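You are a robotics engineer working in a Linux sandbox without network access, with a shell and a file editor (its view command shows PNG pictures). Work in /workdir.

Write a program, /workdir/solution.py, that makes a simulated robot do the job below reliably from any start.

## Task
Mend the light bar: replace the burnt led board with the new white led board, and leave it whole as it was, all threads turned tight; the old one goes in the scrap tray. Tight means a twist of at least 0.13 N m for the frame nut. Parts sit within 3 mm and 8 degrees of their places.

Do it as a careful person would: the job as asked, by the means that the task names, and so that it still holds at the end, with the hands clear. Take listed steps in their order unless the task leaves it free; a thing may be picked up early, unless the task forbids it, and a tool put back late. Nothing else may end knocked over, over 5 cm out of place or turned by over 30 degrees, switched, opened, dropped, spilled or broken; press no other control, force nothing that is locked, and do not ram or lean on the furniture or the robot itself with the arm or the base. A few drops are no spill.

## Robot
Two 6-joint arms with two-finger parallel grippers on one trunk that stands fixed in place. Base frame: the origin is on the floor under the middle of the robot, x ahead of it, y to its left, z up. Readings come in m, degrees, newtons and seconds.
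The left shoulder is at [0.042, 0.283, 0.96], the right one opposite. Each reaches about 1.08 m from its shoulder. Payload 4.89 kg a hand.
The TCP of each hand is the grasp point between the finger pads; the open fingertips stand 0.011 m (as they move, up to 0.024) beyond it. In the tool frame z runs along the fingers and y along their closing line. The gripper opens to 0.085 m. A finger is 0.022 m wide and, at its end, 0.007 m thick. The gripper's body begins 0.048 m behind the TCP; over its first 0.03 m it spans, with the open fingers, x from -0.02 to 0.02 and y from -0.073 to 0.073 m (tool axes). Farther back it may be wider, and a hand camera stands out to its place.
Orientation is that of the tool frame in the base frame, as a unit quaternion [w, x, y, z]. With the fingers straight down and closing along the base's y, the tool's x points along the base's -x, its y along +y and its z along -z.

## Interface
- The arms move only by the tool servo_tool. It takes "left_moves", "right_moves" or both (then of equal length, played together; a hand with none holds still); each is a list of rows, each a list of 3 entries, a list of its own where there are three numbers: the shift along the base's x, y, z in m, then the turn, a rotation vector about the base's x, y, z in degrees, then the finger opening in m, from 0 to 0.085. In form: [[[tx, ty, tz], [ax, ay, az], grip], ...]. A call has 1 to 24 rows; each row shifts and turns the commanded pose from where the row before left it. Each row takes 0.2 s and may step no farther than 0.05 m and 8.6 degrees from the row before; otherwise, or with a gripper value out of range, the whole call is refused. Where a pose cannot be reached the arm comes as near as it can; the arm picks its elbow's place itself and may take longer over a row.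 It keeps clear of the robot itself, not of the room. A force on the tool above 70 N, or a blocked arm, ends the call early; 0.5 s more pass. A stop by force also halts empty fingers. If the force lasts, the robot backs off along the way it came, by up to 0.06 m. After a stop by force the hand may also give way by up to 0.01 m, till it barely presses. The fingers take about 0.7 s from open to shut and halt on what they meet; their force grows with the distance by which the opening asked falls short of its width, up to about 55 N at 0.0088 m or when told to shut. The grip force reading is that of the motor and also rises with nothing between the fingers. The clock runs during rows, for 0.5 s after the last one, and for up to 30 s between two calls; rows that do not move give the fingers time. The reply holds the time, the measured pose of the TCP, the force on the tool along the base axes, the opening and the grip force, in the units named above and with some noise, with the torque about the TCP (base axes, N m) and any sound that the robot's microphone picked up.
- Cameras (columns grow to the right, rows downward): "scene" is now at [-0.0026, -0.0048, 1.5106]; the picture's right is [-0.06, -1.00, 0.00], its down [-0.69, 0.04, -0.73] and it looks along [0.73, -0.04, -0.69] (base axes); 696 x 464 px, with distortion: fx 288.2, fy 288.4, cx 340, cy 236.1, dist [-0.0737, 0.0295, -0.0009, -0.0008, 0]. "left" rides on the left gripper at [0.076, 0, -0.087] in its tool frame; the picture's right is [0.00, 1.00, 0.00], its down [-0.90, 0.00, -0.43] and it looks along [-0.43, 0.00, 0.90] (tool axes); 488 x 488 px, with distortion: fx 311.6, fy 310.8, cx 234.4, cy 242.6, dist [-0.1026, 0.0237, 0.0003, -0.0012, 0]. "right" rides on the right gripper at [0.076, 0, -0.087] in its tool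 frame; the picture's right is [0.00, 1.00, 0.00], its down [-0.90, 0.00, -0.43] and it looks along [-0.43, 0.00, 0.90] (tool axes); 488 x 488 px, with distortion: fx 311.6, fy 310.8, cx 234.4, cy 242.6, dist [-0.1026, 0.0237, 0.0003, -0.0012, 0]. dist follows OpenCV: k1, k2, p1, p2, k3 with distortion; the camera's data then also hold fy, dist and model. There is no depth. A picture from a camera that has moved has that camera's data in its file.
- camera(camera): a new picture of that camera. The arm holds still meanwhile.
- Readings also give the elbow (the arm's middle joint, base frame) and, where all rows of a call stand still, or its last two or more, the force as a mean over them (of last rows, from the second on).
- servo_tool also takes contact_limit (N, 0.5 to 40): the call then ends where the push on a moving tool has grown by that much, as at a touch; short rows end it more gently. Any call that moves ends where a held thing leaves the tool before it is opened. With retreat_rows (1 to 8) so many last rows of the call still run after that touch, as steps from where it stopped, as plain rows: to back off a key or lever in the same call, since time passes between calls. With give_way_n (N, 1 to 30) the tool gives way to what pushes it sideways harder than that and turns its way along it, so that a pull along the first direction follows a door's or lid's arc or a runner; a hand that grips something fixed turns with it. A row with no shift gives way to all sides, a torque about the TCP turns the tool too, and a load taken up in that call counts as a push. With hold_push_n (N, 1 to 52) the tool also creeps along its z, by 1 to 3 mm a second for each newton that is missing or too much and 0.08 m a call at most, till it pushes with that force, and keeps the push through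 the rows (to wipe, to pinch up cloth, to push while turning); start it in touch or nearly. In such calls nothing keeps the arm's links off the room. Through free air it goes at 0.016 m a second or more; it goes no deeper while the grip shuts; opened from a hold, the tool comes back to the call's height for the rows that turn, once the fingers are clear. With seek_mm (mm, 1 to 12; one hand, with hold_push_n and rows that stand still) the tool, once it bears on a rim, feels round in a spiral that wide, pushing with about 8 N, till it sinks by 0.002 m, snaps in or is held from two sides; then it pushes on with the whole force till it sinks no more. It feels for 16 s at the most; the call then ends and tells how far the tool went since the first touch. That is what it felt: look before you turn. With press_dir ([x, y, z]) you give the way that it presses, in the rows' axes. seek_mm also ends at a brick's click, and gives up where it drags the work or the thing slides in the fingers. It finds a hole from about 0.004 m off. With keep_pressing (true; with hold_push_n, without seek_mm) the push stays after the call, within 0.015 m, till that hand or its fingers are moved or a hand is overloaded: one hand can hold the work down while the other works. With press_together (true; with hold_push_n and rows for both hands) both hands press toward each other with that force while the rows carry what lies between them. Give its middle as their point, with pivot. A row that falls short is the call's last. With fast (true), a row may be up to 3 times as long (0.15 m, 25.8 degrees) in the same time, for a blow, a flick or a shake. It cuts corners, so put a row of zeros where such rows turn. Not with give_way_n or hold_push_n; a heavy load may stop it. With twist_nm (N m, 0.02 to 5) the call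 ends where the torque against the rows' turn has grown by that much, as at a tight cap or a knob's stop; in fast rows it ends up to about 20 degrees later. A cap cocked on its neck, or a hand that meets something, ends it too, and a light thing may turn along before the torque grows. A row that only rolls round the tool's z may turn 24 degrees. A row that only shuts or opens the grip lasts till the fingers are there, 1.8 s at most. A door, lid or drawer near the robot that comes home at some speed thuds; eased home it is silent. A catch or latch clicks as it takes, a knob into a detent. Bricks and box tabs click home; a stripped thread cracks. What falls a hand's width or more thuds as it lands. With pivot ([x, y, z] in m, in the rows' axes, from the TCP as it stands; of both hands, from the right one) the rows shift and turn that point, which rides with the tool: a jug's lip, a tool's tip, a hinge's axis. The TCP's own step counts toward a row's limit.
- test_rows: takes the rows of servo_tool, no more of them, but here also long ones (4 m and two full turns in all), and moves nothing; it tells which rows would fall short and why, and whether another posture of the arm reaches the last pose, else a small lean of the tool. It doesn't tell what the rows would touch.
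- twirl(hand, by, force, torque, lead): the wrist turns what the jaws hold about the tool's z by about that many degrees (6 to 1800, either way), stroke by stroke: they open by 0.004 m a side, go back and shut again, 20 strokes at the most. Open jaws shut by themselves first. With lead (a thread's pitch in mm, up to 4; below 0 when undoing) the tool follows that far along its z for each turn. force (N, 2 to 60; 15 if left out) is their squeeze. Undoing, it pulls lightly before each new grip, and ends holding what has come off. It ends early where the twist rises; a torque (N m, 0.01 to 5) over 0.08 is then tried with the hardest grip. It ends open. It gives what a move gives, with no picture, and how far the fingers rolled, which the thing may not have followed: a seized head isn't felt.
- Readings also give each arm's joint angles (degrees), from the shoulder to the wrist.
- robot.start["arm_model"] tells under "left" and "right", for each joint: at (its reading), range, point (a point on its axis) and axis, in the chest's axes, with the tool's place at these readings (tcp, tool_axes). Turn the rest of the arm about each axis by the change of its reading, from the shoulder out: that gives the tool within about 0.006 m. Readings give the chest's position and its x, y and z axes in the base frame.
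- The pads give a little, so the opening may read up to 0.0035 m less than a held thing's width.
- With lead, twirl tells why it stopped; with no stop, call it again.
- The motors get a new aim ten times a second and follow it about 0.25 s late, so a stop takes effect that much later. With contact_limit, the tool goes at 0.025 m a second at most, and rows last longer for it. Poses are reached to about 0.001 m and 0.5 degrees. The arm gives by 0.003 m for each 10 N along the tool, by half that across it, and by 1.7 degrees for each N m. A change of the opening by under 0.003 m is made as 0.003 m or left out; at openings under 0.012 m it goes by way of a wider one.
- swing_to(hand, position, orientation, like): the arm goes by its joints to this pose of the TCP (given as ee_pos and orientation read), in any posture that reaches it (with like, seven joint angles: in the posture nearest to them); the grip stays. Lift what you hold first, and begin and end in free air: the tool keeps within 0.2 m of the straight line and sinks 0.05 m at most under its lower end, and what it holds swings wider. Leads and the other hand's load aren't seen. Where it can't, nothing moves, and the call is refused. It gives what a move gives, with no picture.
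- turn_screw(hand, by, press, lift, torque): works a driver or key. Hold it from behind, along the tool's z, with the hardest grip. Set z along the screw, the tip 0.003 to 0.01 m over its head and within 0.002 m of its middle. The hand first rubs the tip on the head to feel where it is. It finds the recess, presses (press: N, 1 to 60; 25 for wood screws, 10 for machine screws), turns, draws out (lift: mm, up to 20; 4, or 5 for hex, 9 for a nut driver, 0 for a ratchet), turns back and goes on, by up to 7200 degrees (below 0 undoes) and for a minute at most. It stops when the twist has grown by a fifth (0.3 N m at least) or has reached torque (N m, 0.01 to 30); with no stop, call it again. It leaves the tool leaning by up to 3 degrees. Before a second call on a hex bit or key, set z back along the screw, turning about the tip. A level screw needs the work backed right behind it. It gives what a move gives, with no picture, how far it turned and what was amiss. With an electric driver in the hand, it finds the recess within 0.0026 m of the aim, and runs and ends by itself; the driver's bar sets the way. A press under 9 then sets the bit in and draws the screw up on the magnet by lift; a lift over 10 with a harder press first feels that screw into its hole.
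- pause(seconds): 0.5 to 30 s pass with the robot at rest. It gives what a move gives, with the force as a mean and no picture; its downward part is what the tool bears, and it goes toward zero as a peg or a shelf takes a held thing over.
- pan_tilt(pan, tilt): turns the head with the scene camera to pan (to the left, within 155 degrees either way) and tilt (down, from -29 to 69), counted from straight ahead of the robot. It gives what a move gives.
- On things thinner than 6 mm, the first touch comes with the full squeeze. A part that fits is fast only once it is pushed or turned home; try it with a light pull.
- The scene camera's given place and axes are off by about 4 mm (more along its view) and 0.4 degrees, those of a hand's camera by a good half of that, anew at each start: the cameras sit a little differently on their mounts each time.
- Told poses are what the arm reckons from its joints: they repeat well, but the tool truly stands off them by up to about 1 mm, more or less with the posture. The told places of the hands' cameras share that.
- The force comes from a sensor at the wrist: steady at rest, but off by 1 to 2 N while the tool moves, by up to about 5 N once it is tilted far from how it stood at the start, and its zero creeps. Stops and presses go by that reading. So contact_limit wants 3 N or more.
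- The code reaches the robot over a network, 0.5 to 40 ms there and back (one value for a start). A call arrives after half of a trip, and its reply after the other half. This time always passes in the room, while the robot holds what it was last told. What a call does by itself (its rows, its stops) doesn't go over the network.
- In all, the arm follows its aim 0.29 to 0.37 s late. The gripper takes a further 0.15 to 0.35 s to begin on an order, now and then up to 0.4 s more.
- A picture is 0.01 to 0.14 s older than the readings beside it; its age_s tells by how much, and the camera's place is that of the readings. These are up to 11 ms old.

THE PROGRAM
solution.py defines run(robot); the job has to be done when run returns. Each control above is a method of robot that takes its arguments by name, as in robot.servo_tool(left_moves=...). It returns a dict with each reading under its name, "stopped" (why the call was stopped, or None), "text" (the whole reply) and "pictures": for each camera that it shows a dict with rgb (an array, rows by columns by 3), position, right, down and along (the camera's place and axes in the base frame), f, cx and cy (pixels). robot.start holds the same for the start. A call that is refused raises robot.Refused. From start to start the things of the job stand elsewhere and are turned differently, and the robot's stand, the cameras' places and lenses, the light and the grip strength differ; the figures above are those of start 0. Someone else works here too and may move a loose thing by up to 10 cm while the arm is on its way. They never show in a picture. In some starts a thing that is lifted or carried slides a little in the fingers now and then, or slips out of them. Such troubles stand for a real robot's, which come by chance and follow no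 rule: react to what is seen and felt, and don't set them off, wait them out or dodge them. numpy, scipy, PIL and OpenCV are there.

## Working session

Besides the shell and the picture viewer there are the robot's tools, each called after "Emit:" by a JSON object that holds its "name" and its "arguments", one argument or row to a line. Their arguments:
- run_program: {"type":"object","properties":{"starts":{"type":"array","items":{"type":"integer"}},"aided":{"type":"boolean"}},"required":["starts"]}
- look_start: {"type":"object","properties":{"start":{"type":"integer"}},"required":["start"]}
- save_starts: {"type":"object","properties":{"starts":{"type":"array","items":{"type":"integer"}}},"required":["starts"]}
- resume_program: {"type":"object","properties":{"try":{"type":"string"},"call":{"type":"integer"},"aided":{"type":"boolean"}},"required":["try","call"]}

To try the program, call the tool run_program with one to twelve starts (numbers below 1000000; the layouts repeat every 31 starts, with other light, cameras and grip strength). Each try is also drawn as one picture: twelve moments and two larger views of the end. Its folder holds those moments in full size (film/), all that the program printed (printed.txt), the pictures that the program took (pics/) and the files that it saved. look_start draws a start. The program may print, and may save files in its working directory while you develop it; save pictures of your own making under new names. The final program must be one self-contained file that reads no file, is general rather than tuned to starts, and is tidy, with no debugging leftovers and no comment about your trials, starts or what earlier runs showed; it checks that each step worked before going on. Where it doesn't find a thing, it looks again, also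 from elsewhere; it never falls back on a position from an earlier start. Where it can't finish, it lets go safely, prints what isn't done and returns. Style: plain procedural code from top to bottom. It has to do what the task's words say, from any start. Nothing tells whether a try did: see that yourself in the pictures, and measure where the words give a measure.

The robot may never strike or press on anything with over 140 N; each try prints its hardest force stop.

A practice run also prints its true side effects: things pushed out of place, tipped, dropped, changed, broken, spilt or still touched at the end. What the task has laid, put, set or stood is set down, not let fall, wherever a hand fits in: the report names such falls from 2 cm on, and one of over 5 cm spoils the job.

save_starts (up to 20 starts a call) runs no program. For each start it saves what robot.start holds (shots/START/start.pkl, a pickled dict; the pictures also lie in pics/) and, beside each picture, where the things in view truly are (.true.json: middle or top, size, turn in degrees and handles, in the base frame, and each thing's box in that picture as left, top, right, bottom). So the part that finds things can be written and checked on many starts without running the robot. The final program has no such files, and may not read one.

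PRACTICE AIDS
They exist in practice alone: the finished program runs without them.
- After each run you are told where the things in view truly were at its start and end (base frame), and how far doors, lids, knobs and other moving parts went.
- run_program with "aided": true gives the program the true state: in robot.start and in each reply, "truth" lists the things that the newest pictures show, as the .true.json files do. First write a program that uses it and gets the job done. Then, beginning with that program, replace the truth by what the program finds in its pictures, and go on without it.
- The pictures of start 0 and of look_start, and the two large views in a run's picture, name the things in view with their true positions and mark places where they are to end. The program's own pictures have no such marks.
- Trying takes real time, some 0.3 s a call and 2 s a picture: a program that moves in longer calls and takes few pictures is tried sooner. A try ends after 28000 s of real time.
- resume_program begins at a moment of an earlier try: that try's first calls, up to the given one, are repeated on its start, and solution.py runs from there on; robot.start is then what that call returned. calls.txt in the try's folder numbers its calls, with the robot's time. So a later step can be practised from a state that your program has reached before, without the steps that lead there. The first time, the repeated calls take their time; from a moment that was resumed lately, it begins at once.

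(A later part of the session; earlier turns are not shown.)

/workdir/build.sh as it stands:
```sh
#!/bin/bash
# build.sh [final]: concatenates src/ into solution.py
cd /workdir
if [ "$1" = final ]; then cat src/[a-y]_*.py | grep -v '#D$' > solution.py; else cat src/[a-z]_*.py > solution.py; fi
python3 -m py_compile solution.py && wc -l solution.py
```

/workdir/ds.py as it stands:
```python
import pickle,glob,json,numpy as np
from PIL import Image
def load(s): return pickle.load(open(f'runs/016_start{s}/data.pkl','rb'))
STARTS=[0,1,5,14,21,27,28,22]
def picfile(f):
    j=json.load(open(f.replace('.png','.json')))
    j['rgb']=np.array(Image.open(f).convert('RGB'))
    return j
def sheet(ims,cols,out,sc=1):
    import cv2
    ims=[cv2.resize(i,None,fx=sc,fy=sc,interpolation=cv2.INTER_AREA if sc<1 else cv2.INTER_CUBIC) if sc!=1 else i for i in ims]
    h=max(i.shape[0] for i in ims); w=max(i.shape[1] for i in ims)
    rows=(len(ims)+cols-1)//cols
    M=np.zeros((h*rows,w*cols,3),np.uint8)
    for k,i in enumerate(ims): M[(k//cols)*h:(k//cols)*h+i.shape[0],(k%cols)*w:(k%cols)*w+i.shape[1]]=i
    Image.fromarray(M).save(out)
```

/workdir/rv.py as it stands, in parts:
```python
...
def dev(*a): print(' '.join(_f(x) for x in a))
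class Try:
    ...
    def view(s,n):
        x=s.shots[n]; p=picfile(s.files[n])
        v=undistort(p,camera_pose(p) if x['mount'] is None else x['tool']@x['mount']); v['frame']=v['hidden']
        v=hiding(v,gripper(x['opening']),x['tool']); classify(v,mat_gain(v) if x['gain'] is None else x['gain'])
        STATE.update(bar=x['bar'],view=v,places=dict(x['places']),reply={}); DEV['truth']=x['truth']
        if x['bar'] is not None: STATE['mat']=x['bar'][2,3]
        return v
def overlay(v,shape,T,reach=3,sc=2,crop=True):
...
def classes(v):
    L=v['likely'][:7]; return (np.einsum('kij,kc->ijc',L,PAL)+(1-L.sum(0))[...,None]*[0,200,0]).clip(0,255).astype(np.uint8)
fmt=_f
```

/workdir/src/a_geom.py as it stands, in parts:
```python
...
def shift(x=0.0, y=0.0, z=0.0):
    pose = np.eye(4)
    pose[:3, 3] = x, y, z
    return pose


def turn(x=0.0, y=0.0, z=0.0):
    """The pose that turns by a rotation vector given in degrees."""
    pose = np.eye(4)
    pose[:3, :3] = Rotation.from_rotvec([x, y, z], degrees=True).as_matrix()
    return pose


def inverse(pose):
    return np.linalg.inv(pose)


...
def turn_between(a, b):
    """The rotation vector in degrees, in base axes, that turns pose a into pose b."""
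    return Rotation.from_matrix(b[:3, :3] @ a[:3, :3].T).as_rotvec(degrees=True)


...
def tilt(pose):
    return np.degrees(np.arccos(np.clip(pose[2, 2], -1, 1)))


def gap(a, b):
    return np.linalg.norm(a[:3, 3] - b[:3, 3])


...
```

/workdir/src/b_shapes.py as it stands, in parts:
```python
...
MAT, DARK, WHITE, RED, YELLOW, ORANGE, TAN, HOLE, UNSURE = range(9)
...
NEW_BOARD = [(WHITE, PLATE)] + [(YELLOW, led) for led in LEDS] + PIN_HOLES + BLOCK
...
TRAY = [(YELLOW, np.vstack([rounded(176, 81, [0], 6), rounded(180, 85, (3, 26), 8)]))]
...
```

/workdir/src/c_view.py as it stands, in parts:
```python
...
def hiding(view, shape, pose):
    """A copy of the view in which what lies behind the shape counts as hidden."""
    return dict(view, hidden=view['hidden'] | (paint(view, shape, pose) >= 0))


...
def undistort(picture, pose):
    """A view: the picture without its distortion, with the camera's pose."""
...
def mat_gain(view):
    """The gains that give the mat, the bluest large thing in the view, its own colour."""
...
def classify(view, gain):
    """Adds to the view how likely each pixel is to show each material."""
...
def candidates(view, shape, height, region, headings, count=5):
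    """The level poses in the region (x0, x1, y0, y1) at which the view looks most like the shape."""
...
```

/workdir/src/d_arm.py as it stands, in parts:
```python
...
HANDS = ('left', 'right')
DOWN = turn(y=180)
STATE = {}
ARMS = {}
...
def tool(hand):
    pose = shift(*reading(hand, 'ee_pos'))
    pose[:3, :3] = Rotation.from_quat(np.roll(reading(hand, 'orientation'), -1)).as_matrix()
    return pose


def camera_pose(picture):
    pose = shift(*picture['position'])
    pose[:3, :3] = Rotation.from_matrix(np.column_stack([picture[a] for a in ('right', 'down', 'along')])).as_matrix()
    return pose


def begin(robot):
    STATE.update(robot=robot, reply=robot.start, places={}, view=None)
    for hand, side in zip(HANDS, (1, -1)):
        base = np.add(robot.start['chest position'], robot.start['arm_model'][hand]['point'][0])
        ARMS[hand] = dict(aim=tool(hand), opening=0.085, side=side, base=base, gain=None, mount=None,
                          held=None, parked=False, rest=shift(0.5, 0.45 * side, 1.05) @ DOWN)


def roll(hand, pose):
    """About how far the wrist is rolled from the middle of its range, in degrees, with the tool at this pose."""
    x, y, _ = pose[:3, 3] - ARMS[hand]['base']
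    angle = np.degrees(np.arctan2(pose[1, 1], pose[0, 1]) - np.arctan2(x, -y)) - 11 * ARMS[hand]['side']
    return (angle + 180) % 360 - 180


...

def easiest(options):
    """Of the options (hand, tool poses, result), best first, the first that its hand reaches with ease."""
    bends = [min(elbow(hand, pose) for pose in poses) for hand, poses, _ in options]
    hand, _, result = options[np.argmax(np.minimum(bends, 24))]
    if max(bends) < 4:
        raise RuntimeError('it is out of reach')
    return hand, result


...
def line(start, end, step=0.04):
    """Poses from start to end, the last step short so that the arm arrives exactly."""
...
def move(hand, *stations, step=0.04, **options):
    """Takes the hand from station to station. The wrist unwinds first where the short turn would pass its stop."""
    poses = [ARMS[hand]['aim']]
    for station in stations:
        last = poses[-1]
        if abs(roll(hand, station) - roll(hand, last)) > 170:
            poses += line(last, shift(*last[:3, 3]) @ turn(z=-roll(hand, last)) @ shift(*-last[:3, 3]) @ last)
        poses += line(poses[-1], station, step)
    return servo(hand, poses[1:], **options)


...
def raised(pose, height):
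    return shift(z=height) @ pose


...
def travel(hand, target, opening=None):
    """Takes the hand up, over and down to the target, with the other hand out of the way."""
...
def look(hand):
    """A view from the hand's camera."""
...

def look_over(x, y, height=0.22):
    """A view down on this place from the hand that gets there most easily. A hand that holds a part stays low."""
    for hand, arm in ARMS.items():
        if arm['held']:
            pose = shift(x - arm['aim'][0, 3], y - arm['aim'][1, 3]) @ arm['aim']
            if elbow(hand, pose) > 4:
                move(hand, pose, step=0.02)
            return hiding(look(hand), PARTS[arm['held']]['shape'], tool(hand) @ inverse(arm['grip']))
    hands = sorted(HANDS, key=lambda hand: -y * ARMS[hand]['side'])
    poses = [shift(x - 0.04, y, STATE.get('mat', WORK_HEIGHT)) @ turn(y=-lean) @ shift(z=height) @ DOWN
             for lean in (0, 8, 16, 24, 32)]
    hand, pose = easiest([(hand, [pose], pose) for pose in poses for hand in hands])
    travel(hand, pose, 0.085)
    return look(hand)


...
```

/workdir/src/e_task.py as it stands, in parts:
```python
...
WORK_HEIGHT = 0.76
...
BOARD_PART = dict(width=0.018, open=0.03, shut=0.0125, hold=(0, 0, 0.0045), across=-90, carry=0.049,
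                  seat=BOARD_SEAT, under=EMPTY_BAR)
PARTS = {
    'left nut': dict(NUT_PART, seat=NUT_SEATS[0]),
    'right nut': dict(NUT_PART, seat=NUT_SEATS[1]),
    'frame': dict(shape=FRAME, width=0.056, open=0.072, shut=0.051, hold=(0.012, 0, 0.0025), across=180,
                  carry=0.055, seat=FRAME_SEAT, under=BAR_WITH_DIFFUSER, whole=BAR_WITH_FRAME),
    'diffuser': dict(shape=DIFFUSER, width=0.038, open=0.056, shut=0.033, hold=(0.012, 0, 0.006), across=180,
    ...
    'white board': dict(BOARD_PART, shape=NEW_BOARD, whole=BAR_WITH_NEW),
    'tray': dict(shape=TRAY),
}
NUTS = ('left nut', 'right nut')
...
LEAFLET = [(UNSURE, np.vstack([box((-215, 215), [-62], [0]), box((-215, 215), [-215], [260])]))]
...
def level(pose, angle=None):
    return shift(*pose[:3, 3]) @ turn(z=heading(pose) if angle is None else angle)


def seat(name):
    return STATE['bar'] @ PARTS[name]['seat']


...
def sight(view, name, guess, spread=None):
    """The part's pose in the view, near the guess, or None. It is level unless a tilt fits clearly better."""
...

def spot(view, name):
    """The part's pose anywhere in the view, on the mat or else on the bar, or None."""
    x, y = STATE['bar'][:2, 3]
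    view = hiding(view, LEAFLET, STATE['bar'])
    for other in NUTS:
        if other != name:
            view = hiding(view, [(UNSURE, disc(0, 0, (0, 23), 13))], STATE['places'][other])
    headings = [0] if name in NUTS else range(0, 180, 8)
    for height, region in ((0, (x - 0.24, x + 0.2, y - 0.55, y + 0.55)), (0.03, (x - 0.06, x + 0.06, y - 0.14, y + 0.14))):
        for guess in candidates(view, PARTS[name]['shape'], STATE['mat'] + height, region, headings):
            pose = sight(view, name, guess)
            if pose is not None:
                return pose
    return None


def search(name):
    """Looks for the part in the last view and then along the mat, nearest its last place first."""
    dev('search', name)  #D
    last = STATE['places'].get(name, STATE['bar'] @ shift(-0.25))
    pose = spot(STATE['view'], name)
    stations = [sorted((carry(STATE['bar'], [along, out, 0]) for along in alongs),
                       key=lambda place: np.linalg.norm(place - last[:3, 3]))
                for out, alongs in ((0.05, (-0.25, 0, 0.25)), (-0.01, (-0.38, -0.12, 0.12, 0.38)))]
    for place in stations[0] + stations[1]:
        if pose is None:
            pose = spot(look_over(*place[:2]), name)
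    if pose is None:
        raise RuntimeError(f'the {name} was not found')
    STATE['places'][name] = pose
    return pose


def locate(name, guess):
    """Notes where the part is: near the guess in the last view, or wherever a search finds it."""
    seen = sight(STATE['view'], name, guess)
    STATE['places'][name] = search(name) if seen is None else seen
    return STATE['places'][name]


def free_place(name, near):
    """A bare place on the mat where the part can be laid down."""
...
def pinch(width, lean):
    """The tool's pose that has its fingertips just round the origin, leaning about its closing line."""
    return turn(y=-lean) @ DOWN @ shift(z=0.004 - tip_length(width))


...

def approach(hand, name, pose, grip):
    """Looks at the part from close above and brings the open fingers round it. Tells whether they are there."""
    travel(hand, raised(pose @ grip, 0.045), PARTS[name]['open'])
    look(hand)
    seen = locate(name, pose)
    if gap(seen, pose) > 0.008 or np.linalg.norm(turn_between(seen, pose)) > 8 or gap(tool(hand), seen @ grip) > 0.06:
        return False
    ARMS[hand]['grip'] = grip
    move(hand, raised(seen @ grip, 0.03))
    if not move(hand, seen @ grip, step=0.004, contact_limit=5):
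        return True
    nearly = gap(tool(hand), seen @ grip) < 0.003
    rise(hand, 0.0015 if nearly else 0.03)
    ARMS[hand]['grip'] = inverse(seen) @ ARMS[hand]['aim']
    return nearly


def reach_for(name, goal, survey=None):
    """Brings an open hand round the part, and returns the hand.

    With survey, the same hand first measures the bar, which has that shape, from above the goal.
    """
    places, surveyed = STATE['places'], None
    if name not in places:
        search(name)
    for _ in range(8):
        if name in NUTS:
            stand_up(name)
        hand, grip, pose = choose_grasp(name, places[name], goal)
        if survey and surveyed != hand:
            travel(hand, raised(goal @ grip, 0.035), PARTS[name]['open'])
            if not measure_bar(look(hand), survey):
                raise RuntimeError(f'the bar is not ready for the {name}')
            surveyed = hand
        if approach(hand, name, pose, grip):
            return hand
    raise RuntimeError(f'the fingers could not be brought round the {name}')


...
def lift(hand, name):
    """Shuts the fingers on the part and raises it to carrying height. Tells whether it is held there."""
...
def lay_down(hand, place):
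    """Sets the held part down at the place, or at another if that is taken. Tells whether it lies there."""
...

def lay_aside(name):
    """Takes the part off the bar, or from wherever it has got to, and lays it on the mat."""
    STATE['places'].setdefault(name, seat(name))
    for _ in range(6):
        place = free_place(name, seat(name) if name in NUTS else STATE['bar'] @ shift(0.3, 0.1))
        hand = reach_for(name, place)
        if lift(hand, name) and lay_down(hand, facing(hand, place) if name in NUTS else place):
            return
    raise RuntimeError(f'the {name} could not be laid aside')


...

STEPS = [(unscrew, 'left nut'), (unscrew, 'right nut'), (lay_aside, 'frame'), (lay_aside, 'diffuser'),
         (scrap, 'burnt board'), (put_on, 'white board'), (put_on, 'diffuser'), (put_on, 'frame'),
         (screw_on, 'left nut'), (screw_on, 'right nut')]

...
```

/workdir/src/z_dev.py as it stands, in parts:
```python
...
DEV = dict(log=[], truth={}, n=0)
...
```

View /workdir/o.png

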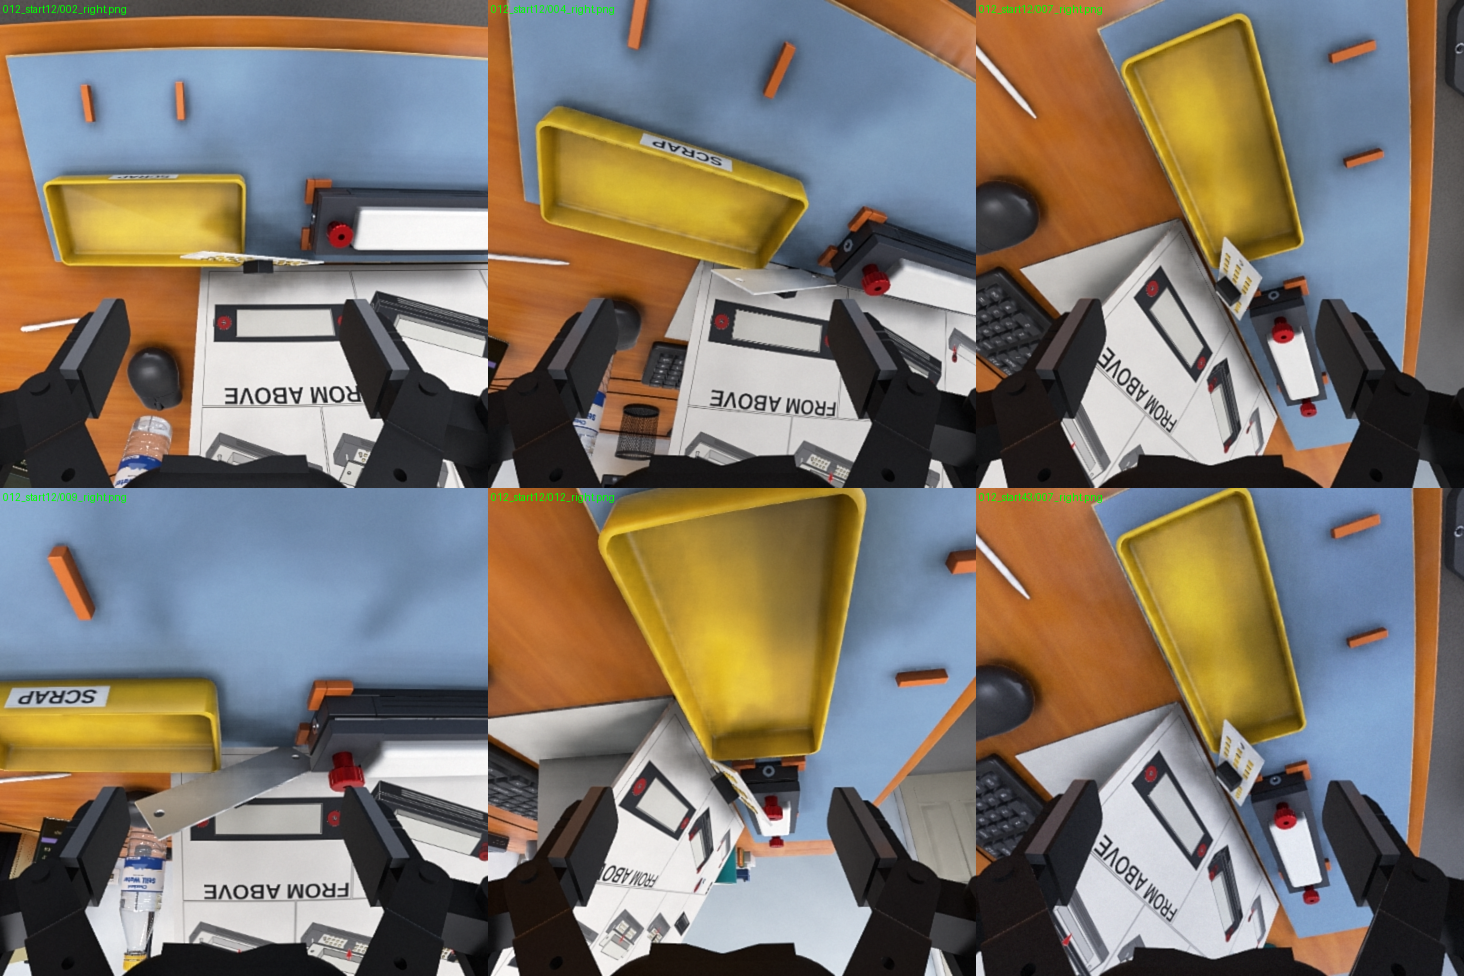

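```bash
cd /workdir
python3 - <<'EOF'
p='src/d_arm.py'; s=open(p).read()
old=s[s.index("def roll("):s.index("def easiest(")]
new='''def posture(hand, pose):
    """How far the elbow is bent (below 0: out of reach) and the wrist rolled with the tool at this pose, in degrees."""
    wrist = pose[:3, 3] - 0.242 * pose[:3, 2] - ARMS[hand]['base']
    swing = np.arctan2(wrist[1], wrist[0]) + ARMS[hand]['side'] * np.arcsin(0.1336 / np.hypot(*wrist[:2]))
    outward, across = np.array([np.cos(swing), np.sin(swing), 0]), np.array([-np.sin(swing), np.cos(swing), 0])
    link = np.cross(across, pose[:3, 2])
    joint = wrist + 0.1 * link / np.linalg.norm(link)
    bend = ((joint @ outward) ** 2 + joint[2] ** 2 - 0.425 ** 2 - 0.392 ** 2) / (2 * 0.425 * 0.392)
    return (np.degrees(np.arccos(bend)) if bend < 1 else 100 * (1 - bend),
            np.degrees(np.arctan2(link @ pose[:3, 1], link @ pose[:3, 0])))


def elbow(hand, pose):
    """The elbow's bend at this pose; below 0 if the pose is out of reach or too near the wrist's stop."""
    bend, roll = posture(hand, pose)
    return bend if abs(roll) < 158 else -90.0


'''
s=s.replace(old,new)
s=s.replace('''        last = poses[-1]
        if abs(roll(hand, station) - roll(hand, last)) > 170:
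            poses += line(last, shift(*last[:3, 3]) @ turn(z=-roll(hand, last)) @ shift(*-last[:3, 3]) @ last)
''','''        roll = posture(hand, poses[-1])[1]
        if abs(posture(hand, station)[1] - roll) > 170:
            poses += line(poses[-1], poses[-1] @ turn(z=roll))
''')
s=s.replace('''def look_over(x, y, height=0.22):
    """A view down on this place from the hand that gets there most easily. A hand that holds a part stays low."""
''','''def look_over(x, y, height=0.22, spin=0):
    """A view down on this place from the hand that gets there most easily, turned inward by spin.

    A hand that holds a part takes the view itself and stays low.
    """
''')
s=s.replace('''    poses = [shift(x - 0.04, y, STATE.get('mat', WORK_HEIGHT)) @ turn(y=-lean) @ shift(z=height) @ DOWN
             for lean in (0, 8, 16, 24, 32)]
    hand, pose = easiest([(hand, [pose], pose) for pose in poses for hand in hands])
''','''    poses = [(hand, shift(x - 0.04, y, STATE.get('mat', WORK_HEIGHT)) @ turn(y=-lean) @ shift(z=height)
              @ turn(z=-spin * ARMS[hand]['side']) @ DOWN) for lean in (0, 8, 16, 24, 32) for hand in hands]
    hand, pose = easiest([(hand, [pose], pose) for hand, pose in poses])
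''')
open(p,'w').write(s)

p='src/e_task.py'; s=open(p).read()
s=s.replace("""    'tray': dict(shape=TRAY),
""","""    'wedged board': dict(BOARD_PART, shape=NEW_BOARD, width=0.04, open=0.054, shut=0.034, carry=0.062),
    'tray': dict(shape=TRAY),
""")
s=s.replace('''def spot(view, name):''','''def led_guesses(view):
    """Poses of the white board, at any slant, that put its four outer LEDs on those in the view."""
    patches, count = ndimage.label((view['likely'][YELLOW] > 0.4) & ~view['hidden'])
    numbers, grown = np.arange(1, count + 1), ndimage.grey_dilation(patches, size=7)
    around = np.where(ndimage.binary_dilation(patches), 0, grown)
    on_white = ndimage.sum_labels(view['likely'][WHITE] - 0.3, around, numbers) > 0
    leds = np.array(ndimage.center_of_mass(patches > 0, patches, numbers[on_white])).reshape(-1, 2)[:, ::-1]
    if len(leds) < 14:
        return []
    spread = np.linalg.svd(leds - leds.mean(axis=0), full_matrices=False)[0]
    signs = np.array([(1, 1), (1, -1), (-1, -1), (-1, 1)])
    corners = (leds[np.argmax(spread @ signs.T, axis=0)] - view['middle']) / view['f']
    model = np.column_stack([signs * (0.048, 0.012), np.zeros(4)])
    _, spins, places, _ = cv2.solvePnPGeneric(model, corners, np.eye(3), None, flags=cv2.SOLVEPNP_IPPE)
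    poses = [shift(*place.ravel()) @ turn(*np.degrees(spin.ravel())) for spin, place in zip(spins, places)]
    return [view['pose'] @ pose @ turn(180 * (pose[:3, 2] @ pose[:3, 3] > 0)) @ shift(z=-0.0026)
            for pose in poses if np.isfinite(pose).all()]


def spot(view, name):''')
old=s[s.index("    headings = [0] if name in NUTS else range(0, 180, 8)"):s.index("def search(")]
new='''    shape, headings = PARTS[name]['shape'], [0] if name in NUTS else range(0, 180, 8)
    guesses = (candidates(view, shape, STATE['mat'], (x - 0.24, x + 0.2, y - 0.55, y + 0.55), headings)
               + candidates(view, shape, STATE['mat'] + 0.03, (x - 0.06, x + 0.06, y - 0.14, y + 0.14), headings))
    for guess in (led_guesses(view) if shape is NEW_BOARD else []) + guesses:
        pose = sight(view, name, guess)
        if pose is not None:
            return pose
    return None


'''
s=s.replace(old,new)
old=s[s.index("def search("):s.index("def locate(")]
new='''def search(name):
    """Looks for the part in the last view, along the mat and at last from behind, nearest its last place first."""
    dev('search', name)  #D
    last = STATE['places'].get(name, STATE['bar'] @ shift(-0.25))
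    pose = spot(STATE['view'], name)
    for out, alongs, height, spin in ((0.05, (-0.25, 0, 0.25), 0.22, 0), (-0.01, (-0.38, -0.12, 0.12, 0.38), 0.22, 0),
                                      (-0.05, (-0.17, 0, 0.17), 0.17, 135)):
        for place in sorted((STATE['bar'] @ shift(along, out) for along in alongs), key=lambda at: gap(at, last)):
            if pose is None:
                pose = spot(look_over(*place[:2, 3], height, spin), name)
    if pose is None:
        raise RuntimeError(f'the {name} was not found')
    STATE['places'][name] = pose
    return pose


'''
s=s.replace(old,new)
old=s[s.index("def approach("):s.index("def reach_for(")]
new='''def backed(pose, distance):
    """The tool's pose drawn upward, square to its closing line."""
    up = (0, 0, 1) - pose[2, 1] * pose[:3, 1]
    return shift(*distance * up / np.linalg.norm(up)) @ pose


def approach(hand, name, pose, grip):
    """Looks at the part from close above and brings the open fingers round it. Tells whether they are there."""
    travel(hand, backed(pose @ grip, 0.045), PARTS[name]['open'])
    look(hand)
    seen = locate(name, pose)
    if gap(seen, pose) > 0.008 or np.linalg.norm(turn_between(seen, pose)) > 8 or gap(tool(hand), seen @ grip) > 0.06:
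        return False
    ARMS[hand]['grip'] = grip
    move(hand, backed(seen @ grip, 0.03))
    if not move(hand, seen @ grip, step=0.004, contact_limit=5):
        return True
    nearly = gap(tool(hand), seen @ grip) < 0.003
    move(hand, backed(ARMS[hand]['aim'], 0.0015 if nearly else 0.03), step=0.01)
    ARMS[hand]['grip'] = inverse(seen) @ ARMS[hand]['aim']
    return nearly


'''
s=s.replace(old,new)
s=s.replace('''def lay_aside(name):''','''def make_ready(name):
    """Finds the new board. If it stands aslant, takes its raised end by the edges and lays it flat."""
    places, wedged = STATE['places'], 'wedged board'
    places[wedged] = search(name)
    for _ in range(6):
        board = places[name] = places[wedged] @ turn(z=180 * (places[wedged][2, 0] < 0))
        if tilt(board) < 35:
            return
        place, options = free_place(name, board), []
        for lean in (50, 55, 60, 65):
            for hand in HANDS:
                grip = shift(0.054, 0, -0.001) @ pinch(PARTS[wedged]['width'], -lean)
                goal = level(place, 105 * ARMS[hand]['side'])
                options.append((hand, [board @ grip, raised(board @ grip, 0.06), goal @ grip], (grip, goal)))
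        hand, (grip, goal) = easiest(options)
        dev('NOTE lay flat', hand, board, posture(hand, board @ grip), posture(hand, goal @ grip))  #D
        travel(hand, raised(backed(board @ grip, 0.045), 0.06), PARTS[wedged]['open'])
        if approach(hand, wedged, board, grip) and lift(hand, wedged):
            lay_down(hand, goal)
    raise RuntimeError(f'the {name} could not be laid flat')


def lay_aside(name):''')
s=s.replace("""STEPS = [(unscrew, 'left nut'), (unscrew, 'right nut'), (lay_aside, 'frame'), (lay_aside, 'diffuser'),
         (scrap, 'burnt board'), (put_on, 'white board'), (put_on, 'diffuser'), (put_on, 'frame'),
         (screw_on, 'left nut'), (screw_on, 'right nut')]""","""STEPS = [(make_ready, 'white board'), (unscrew, 'left nut'), (unscrew, 'right nut'), (lay_aside, 'frame'),
         (lay_aside, 'diffuser'), (scrap, 'burnt board'), (put_on, 'white board'), (put_on, 'diffuser'),
         (put_on, 'frame'), (screw_on, 'left nut'), (screw_on, 'right nut')]""")
open(p,'w').write(s)
EOF
cat > t17.py <<'EOF'
from rv import *
s=pickle.load(open('shots/12/start.pkl','rb'))
class R: start=s
begin(R)
for h in HANDS: print(h,np.array(posture(h,tool(h))),s[h+'_joint angles'],np.array(posture(h,tool(h)@turn(z=posture(h,tool(h))[1]))))
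STATE.update(bar=shift(.87,.09,.76)@turn(z=90),mat=.76,reply={}); STATE['places'].update({n:seat(n) for n in NUTS})
DEV['truth']=[{'name': 'white led board', 'centre': [0.904, -0.063, 0.803], 'yaw': -111.0, 'tilt': 56}]
ims=[]
for f in ('runs/012_start12/pics/007_right.png','runs/012_start43/pics/007_right.png','runs/012_start12/pics/002_right.png'):
    p=picfile(f); v=undistort(p,camera_pose(p)); classify(v,mat_gain(v))
    v=hiding(v,LEAFLET,STATE['bar'])
    G=led_guesses(v); print(f,[fmt(g) for g in G])
    for g in G:
        q=sight(v,'white board',g)
        if q is not None: ims.append(overlay(v,NEW_BOARD,q,sc=4)); board=q; break
    else: ims.append(classes(v))
sheet(ims,3,'o.png',1)
EOF
python3 t17.py
```

```text
left [97.51 -4.39] [-4.5, 4.2, 0.0, 97.5, 101.7, 90.0, -4.4] [97.51  0.  ]
right [103.54  -6.24] [6.3, -2.5, 0.0, 103.5, 100.9, 89.9, 6.3] [103.54  -0.  ]
runs/012_start12/pics/007_right.png []
runs/012_start43/pics/007_right.png []
runs/012_start12/pics/002_right.png []
```

View /workdir/o.png

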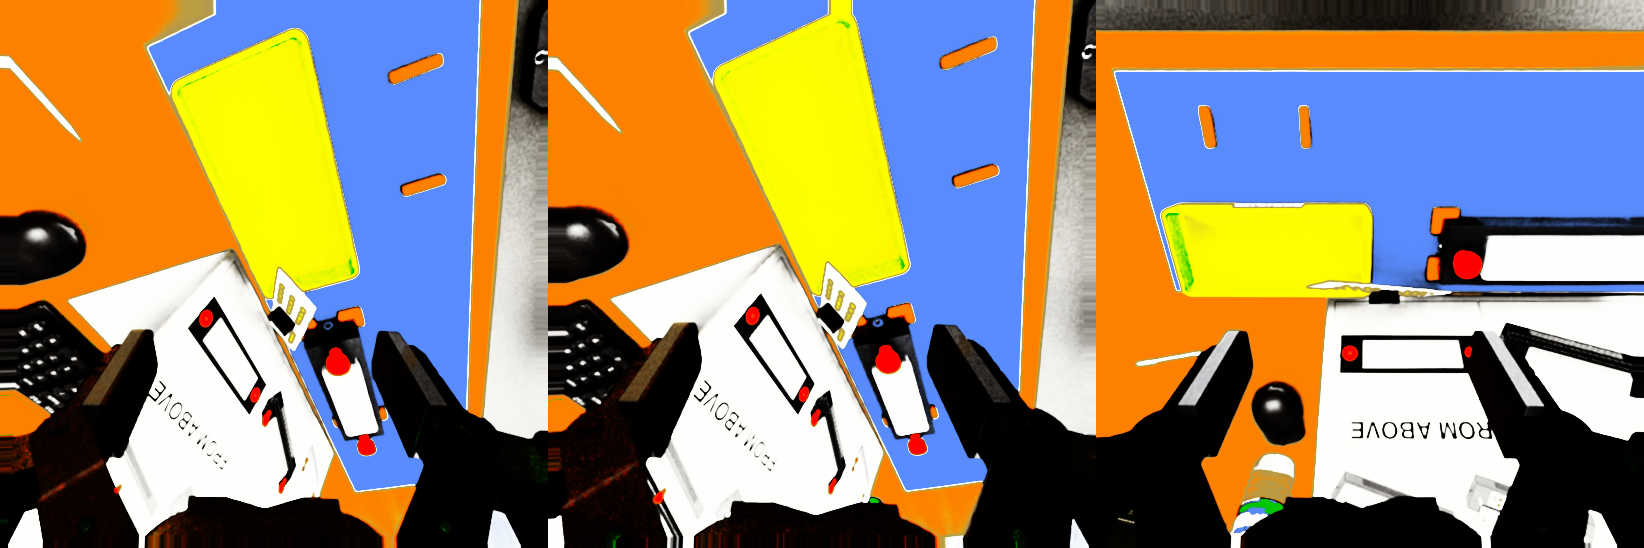

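```bash
cd /workdir && ./build.sh && echo "STEPS[:] = STEPS[:1]" >> solution.py
```

```text
1335 solution.py
```

Emit:
{"name": "run_program", "arguments": {
  "starts": [12],
  "aided": true
}}

```text
start 12: the program ran to its end; ended at 125 s after 52 calls; force stops 0; side effects: none; picture: runs/024_start12/film.png
truly, at the start (base frame, m): white led board middle [0.904, -0.063, 0.803], turned -111.0 degrees; opal diffuser middle [0.87, 0.09, 0.791], turned -90.0 degrees; clamp frame middle [0.87, 0.09, 0.788], turned -90.0 degrees; frame nut middle [0.87, 0.176, 0.803], turned -90.0 degrees; frame nut middle [0.87, 0.004, 0.803], turned -90.0 degrees; lightbar scrap top [0.872, -0.165, 0.764], turned -90.0 degrees
truly, at the end (base frame, m): white led board middle [0.904, -0.063, 0.803], turned -111.0 degrees; opal diffuser middle [0.87, 0.09, 0.791], turned -90.0 degrees; clamp frame middle [0.87, 0.09, 0.788], turned -90.0 degrees; frame nut middle [0.87, 0.176, 0.803], turned -90.0 degrees; frame nut middle [0.87, 0.004, 0.803], turned -90.0 degrees; lightbar scrap top [0.872, -0.165, 0.764], turned -90.0 degrees
truly, parts that move: right clamp knob turns from 0 (shut) to 120 (open) degrees: 0 at the start, 0 to 0 on the way, 0 at the end; touch panel turns from 21 (shut) to 50 (open) degrees: 20.7 at the start, 20.7 to 20.7 on the way, 20.7 at the end; left clamp knob turns from 0 (shut) to 120 (open) degrees: 0 at the start, 0 to 0 on the way, 0 at the end; near dimmer dial turns from -120 (shut) to 120 (open) degrees: 0 at the start, 0 to 0 on the way, 0 at the end; near light head turns from -20 (shut) to 30 (open) degrees: 0 at the start, 0 to 0 on the way, 0 at the end; right spring contact slides from 0 (shut)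 to 4 (open) mm: -0 at the start, -0 to -0 on the way, -0 at the end; left spring contact slides from 0 (shut) to 4 (open) mm: -0 at the start, -0 to -0 on the way, -0 at the end; near light switch turns from -12 (shut) to 12 (open) degrees: 12 at the start, 12 to 12 on the way, 12 at the end
Stopped because the right arm was stopped: it fell short.
Not done: make ready white board
```

```bash
cd /workdir && sed -n '/===== make_ready/,$p' runs/024_start12/log.txt | grep -v 'sight .* 0\.[0-3][0-9] [01]\.[0-9][0-9] [01]\.[0-9][0-9] \[' | cut -c1-200 | head -60
```

```text
#17 29.6 ===== make_ready white board
#17 29.6 search white board
#18 37.6       . l 16  [499.30 450.00 1049.90] e [-0.70 -0.00 -0.10] op 85.10 F [-1.30 0.50 0.10] Tz -0.01 el 111.50  
#19 41.0       . r 14  [780.40 -160.10 979.20] e [-0.00 0.40 0.50] op 85.10 F [0.10 -0.40 -0.10] Tz 0.00 el 61.00  
#22 48.9       . r 14  [499.60 -449.80 1050.00] e [-0.40 0.20 -0.00] op 85.10 F [0.50 0.30 0.60] Tz 0.00 el 111.50  
#23 52.5       . l 15  [779.70 89.60 978.00] e [-0.70 0.10 -0.70] op 85.10 F [-0.80 0.70 -0.40] Tz -0.01 el 53.70  
#26 59.8       . l 10  [780.50 339.70 978.80] e [0.10 0.20 0.10] op 85.10 F [-0.50 0.10 0.60] Tz -0.01 el 70.90  
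#29 67.2       . l 11  [499.80 450.50 1049.60] e [-0.20 0.50 -0.40] op 85.10 F [-0.90 0.50 0.00] Tz -0.02 el 111.50  
#30 71.2       . r 17  [809.90 -29.80 976.60] e [0.10 0.70 -0.00] op 85.10 F [0.20 -0.60 0.20] Tz 0.02 el 47.80  
#33 78.3       . r 10  [840.70 -290.60 978.20] e [0.30 -0.10 -0.50] op 85.10 F [-0.30 0.30 0.60] Tz 0.00 el 54.00  
#36 85.3       . r 13  [499.70 -449.80 1049.80] e [-0.30 0.20 -0.20] op 85.10 F [0.30 0.20 0.70] Tz -0.01 el 111.50  
#37 88.7       . l 14  [840.10 209.30 978.40] e [-0.30 -0.20 -0.30] op 85.10 F [-0.50 -0.10 -0.20] Tz -0.01 el 48.80  
#40 96.2       . l 10  [840.10 469.50 978.30] e [-0.30 -0.00 -0.40] op 85.10 F [-0.80 0.00 0.50] Tz -0.02 el 56.80  
#43 103.4       . l 12  [499.50 450.00 1049.50] e [-0.50 -0.00 -0.50] op 85.10 F [-0.20 -0.10 0.30] Tz -0.02 el 111.50  
#44 108.1       . r 20  [857.00 -80.30 927.00] e [0.20 0.20 0.00] op 85.10 F [-0.10 -0.30 0.30] Tz 0.01 el 46.60  
#46 109.1 sight white board 0.89 0.94 0.90 [0.8973 -0.0621 0.7976 h68.4 t55.8] err [-1.28 0.84 -1.77] dyaw -0.6 tilt 56
#46 109.1 free white board [0.8704 -0.1505 0.7587 h90.0 t0.0] 17012.40
#46 109.1 free white board [0.7754 -0.0305 0.7587 h90.0 t0.0] 397.13
#46 109.1 free white board [0.7754 -0.1505 0.7587 h90.0 t0.0] 673.95
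#46 109.1 free white board [0.7754 0.0895 0.7587 h90.0 t0.0] 1.36
#46 109.1 NOTE lay flat right [0.8973 -0.0621 0.7976 h-111.6 t55.8] (np.float64(33.871943454106365), np.float64(-141.11640091867665)) (np.float64(84.7853987575514), np.float64(-129.25271087001275))
#47 117.8       . r 24  [865.40 -95.70 926.20] e [-6.50 5.60 -1.40] op 54.30 F [-0.10 0.30 0.00] Tz 0.00 el 3.30  
#48 118.7       . r 19  [864.00 -96.00 935.30] e [-38.10 47.00 6.60] op 54.30 F [-0.50 -0.20 -0.10] Tz -0.01 el 1.20  
#49 119.5       . r 19  [863.20 -97.50 943.40] e [-38.90 45.50 14.70] op 54.30 F [-0.60 0.00 -0.60] Tz -0.01 el 1.20  
#50 120.3       . l 1  [499.80 450.20 1049.60] e [-0.20 0.20 -0.40] op 85.10 F [-0.90 -0.30 0.50] Tz -0.02 el 111.50  
#51 121.3       . r 1  [863.20 -97.40 943.40] e [0.00 0.10 0.00] op 66.50 F [-0.30 0.50 -0.70] Tz 0.00 el 1.20  
#52 125.3       . r 16  [499.40 -449.40 1050.10] e [-0.60 0.60 0.10] op 66.50 F [0.30 0.10 0.00] Tz 0.00 el 111.40  
```

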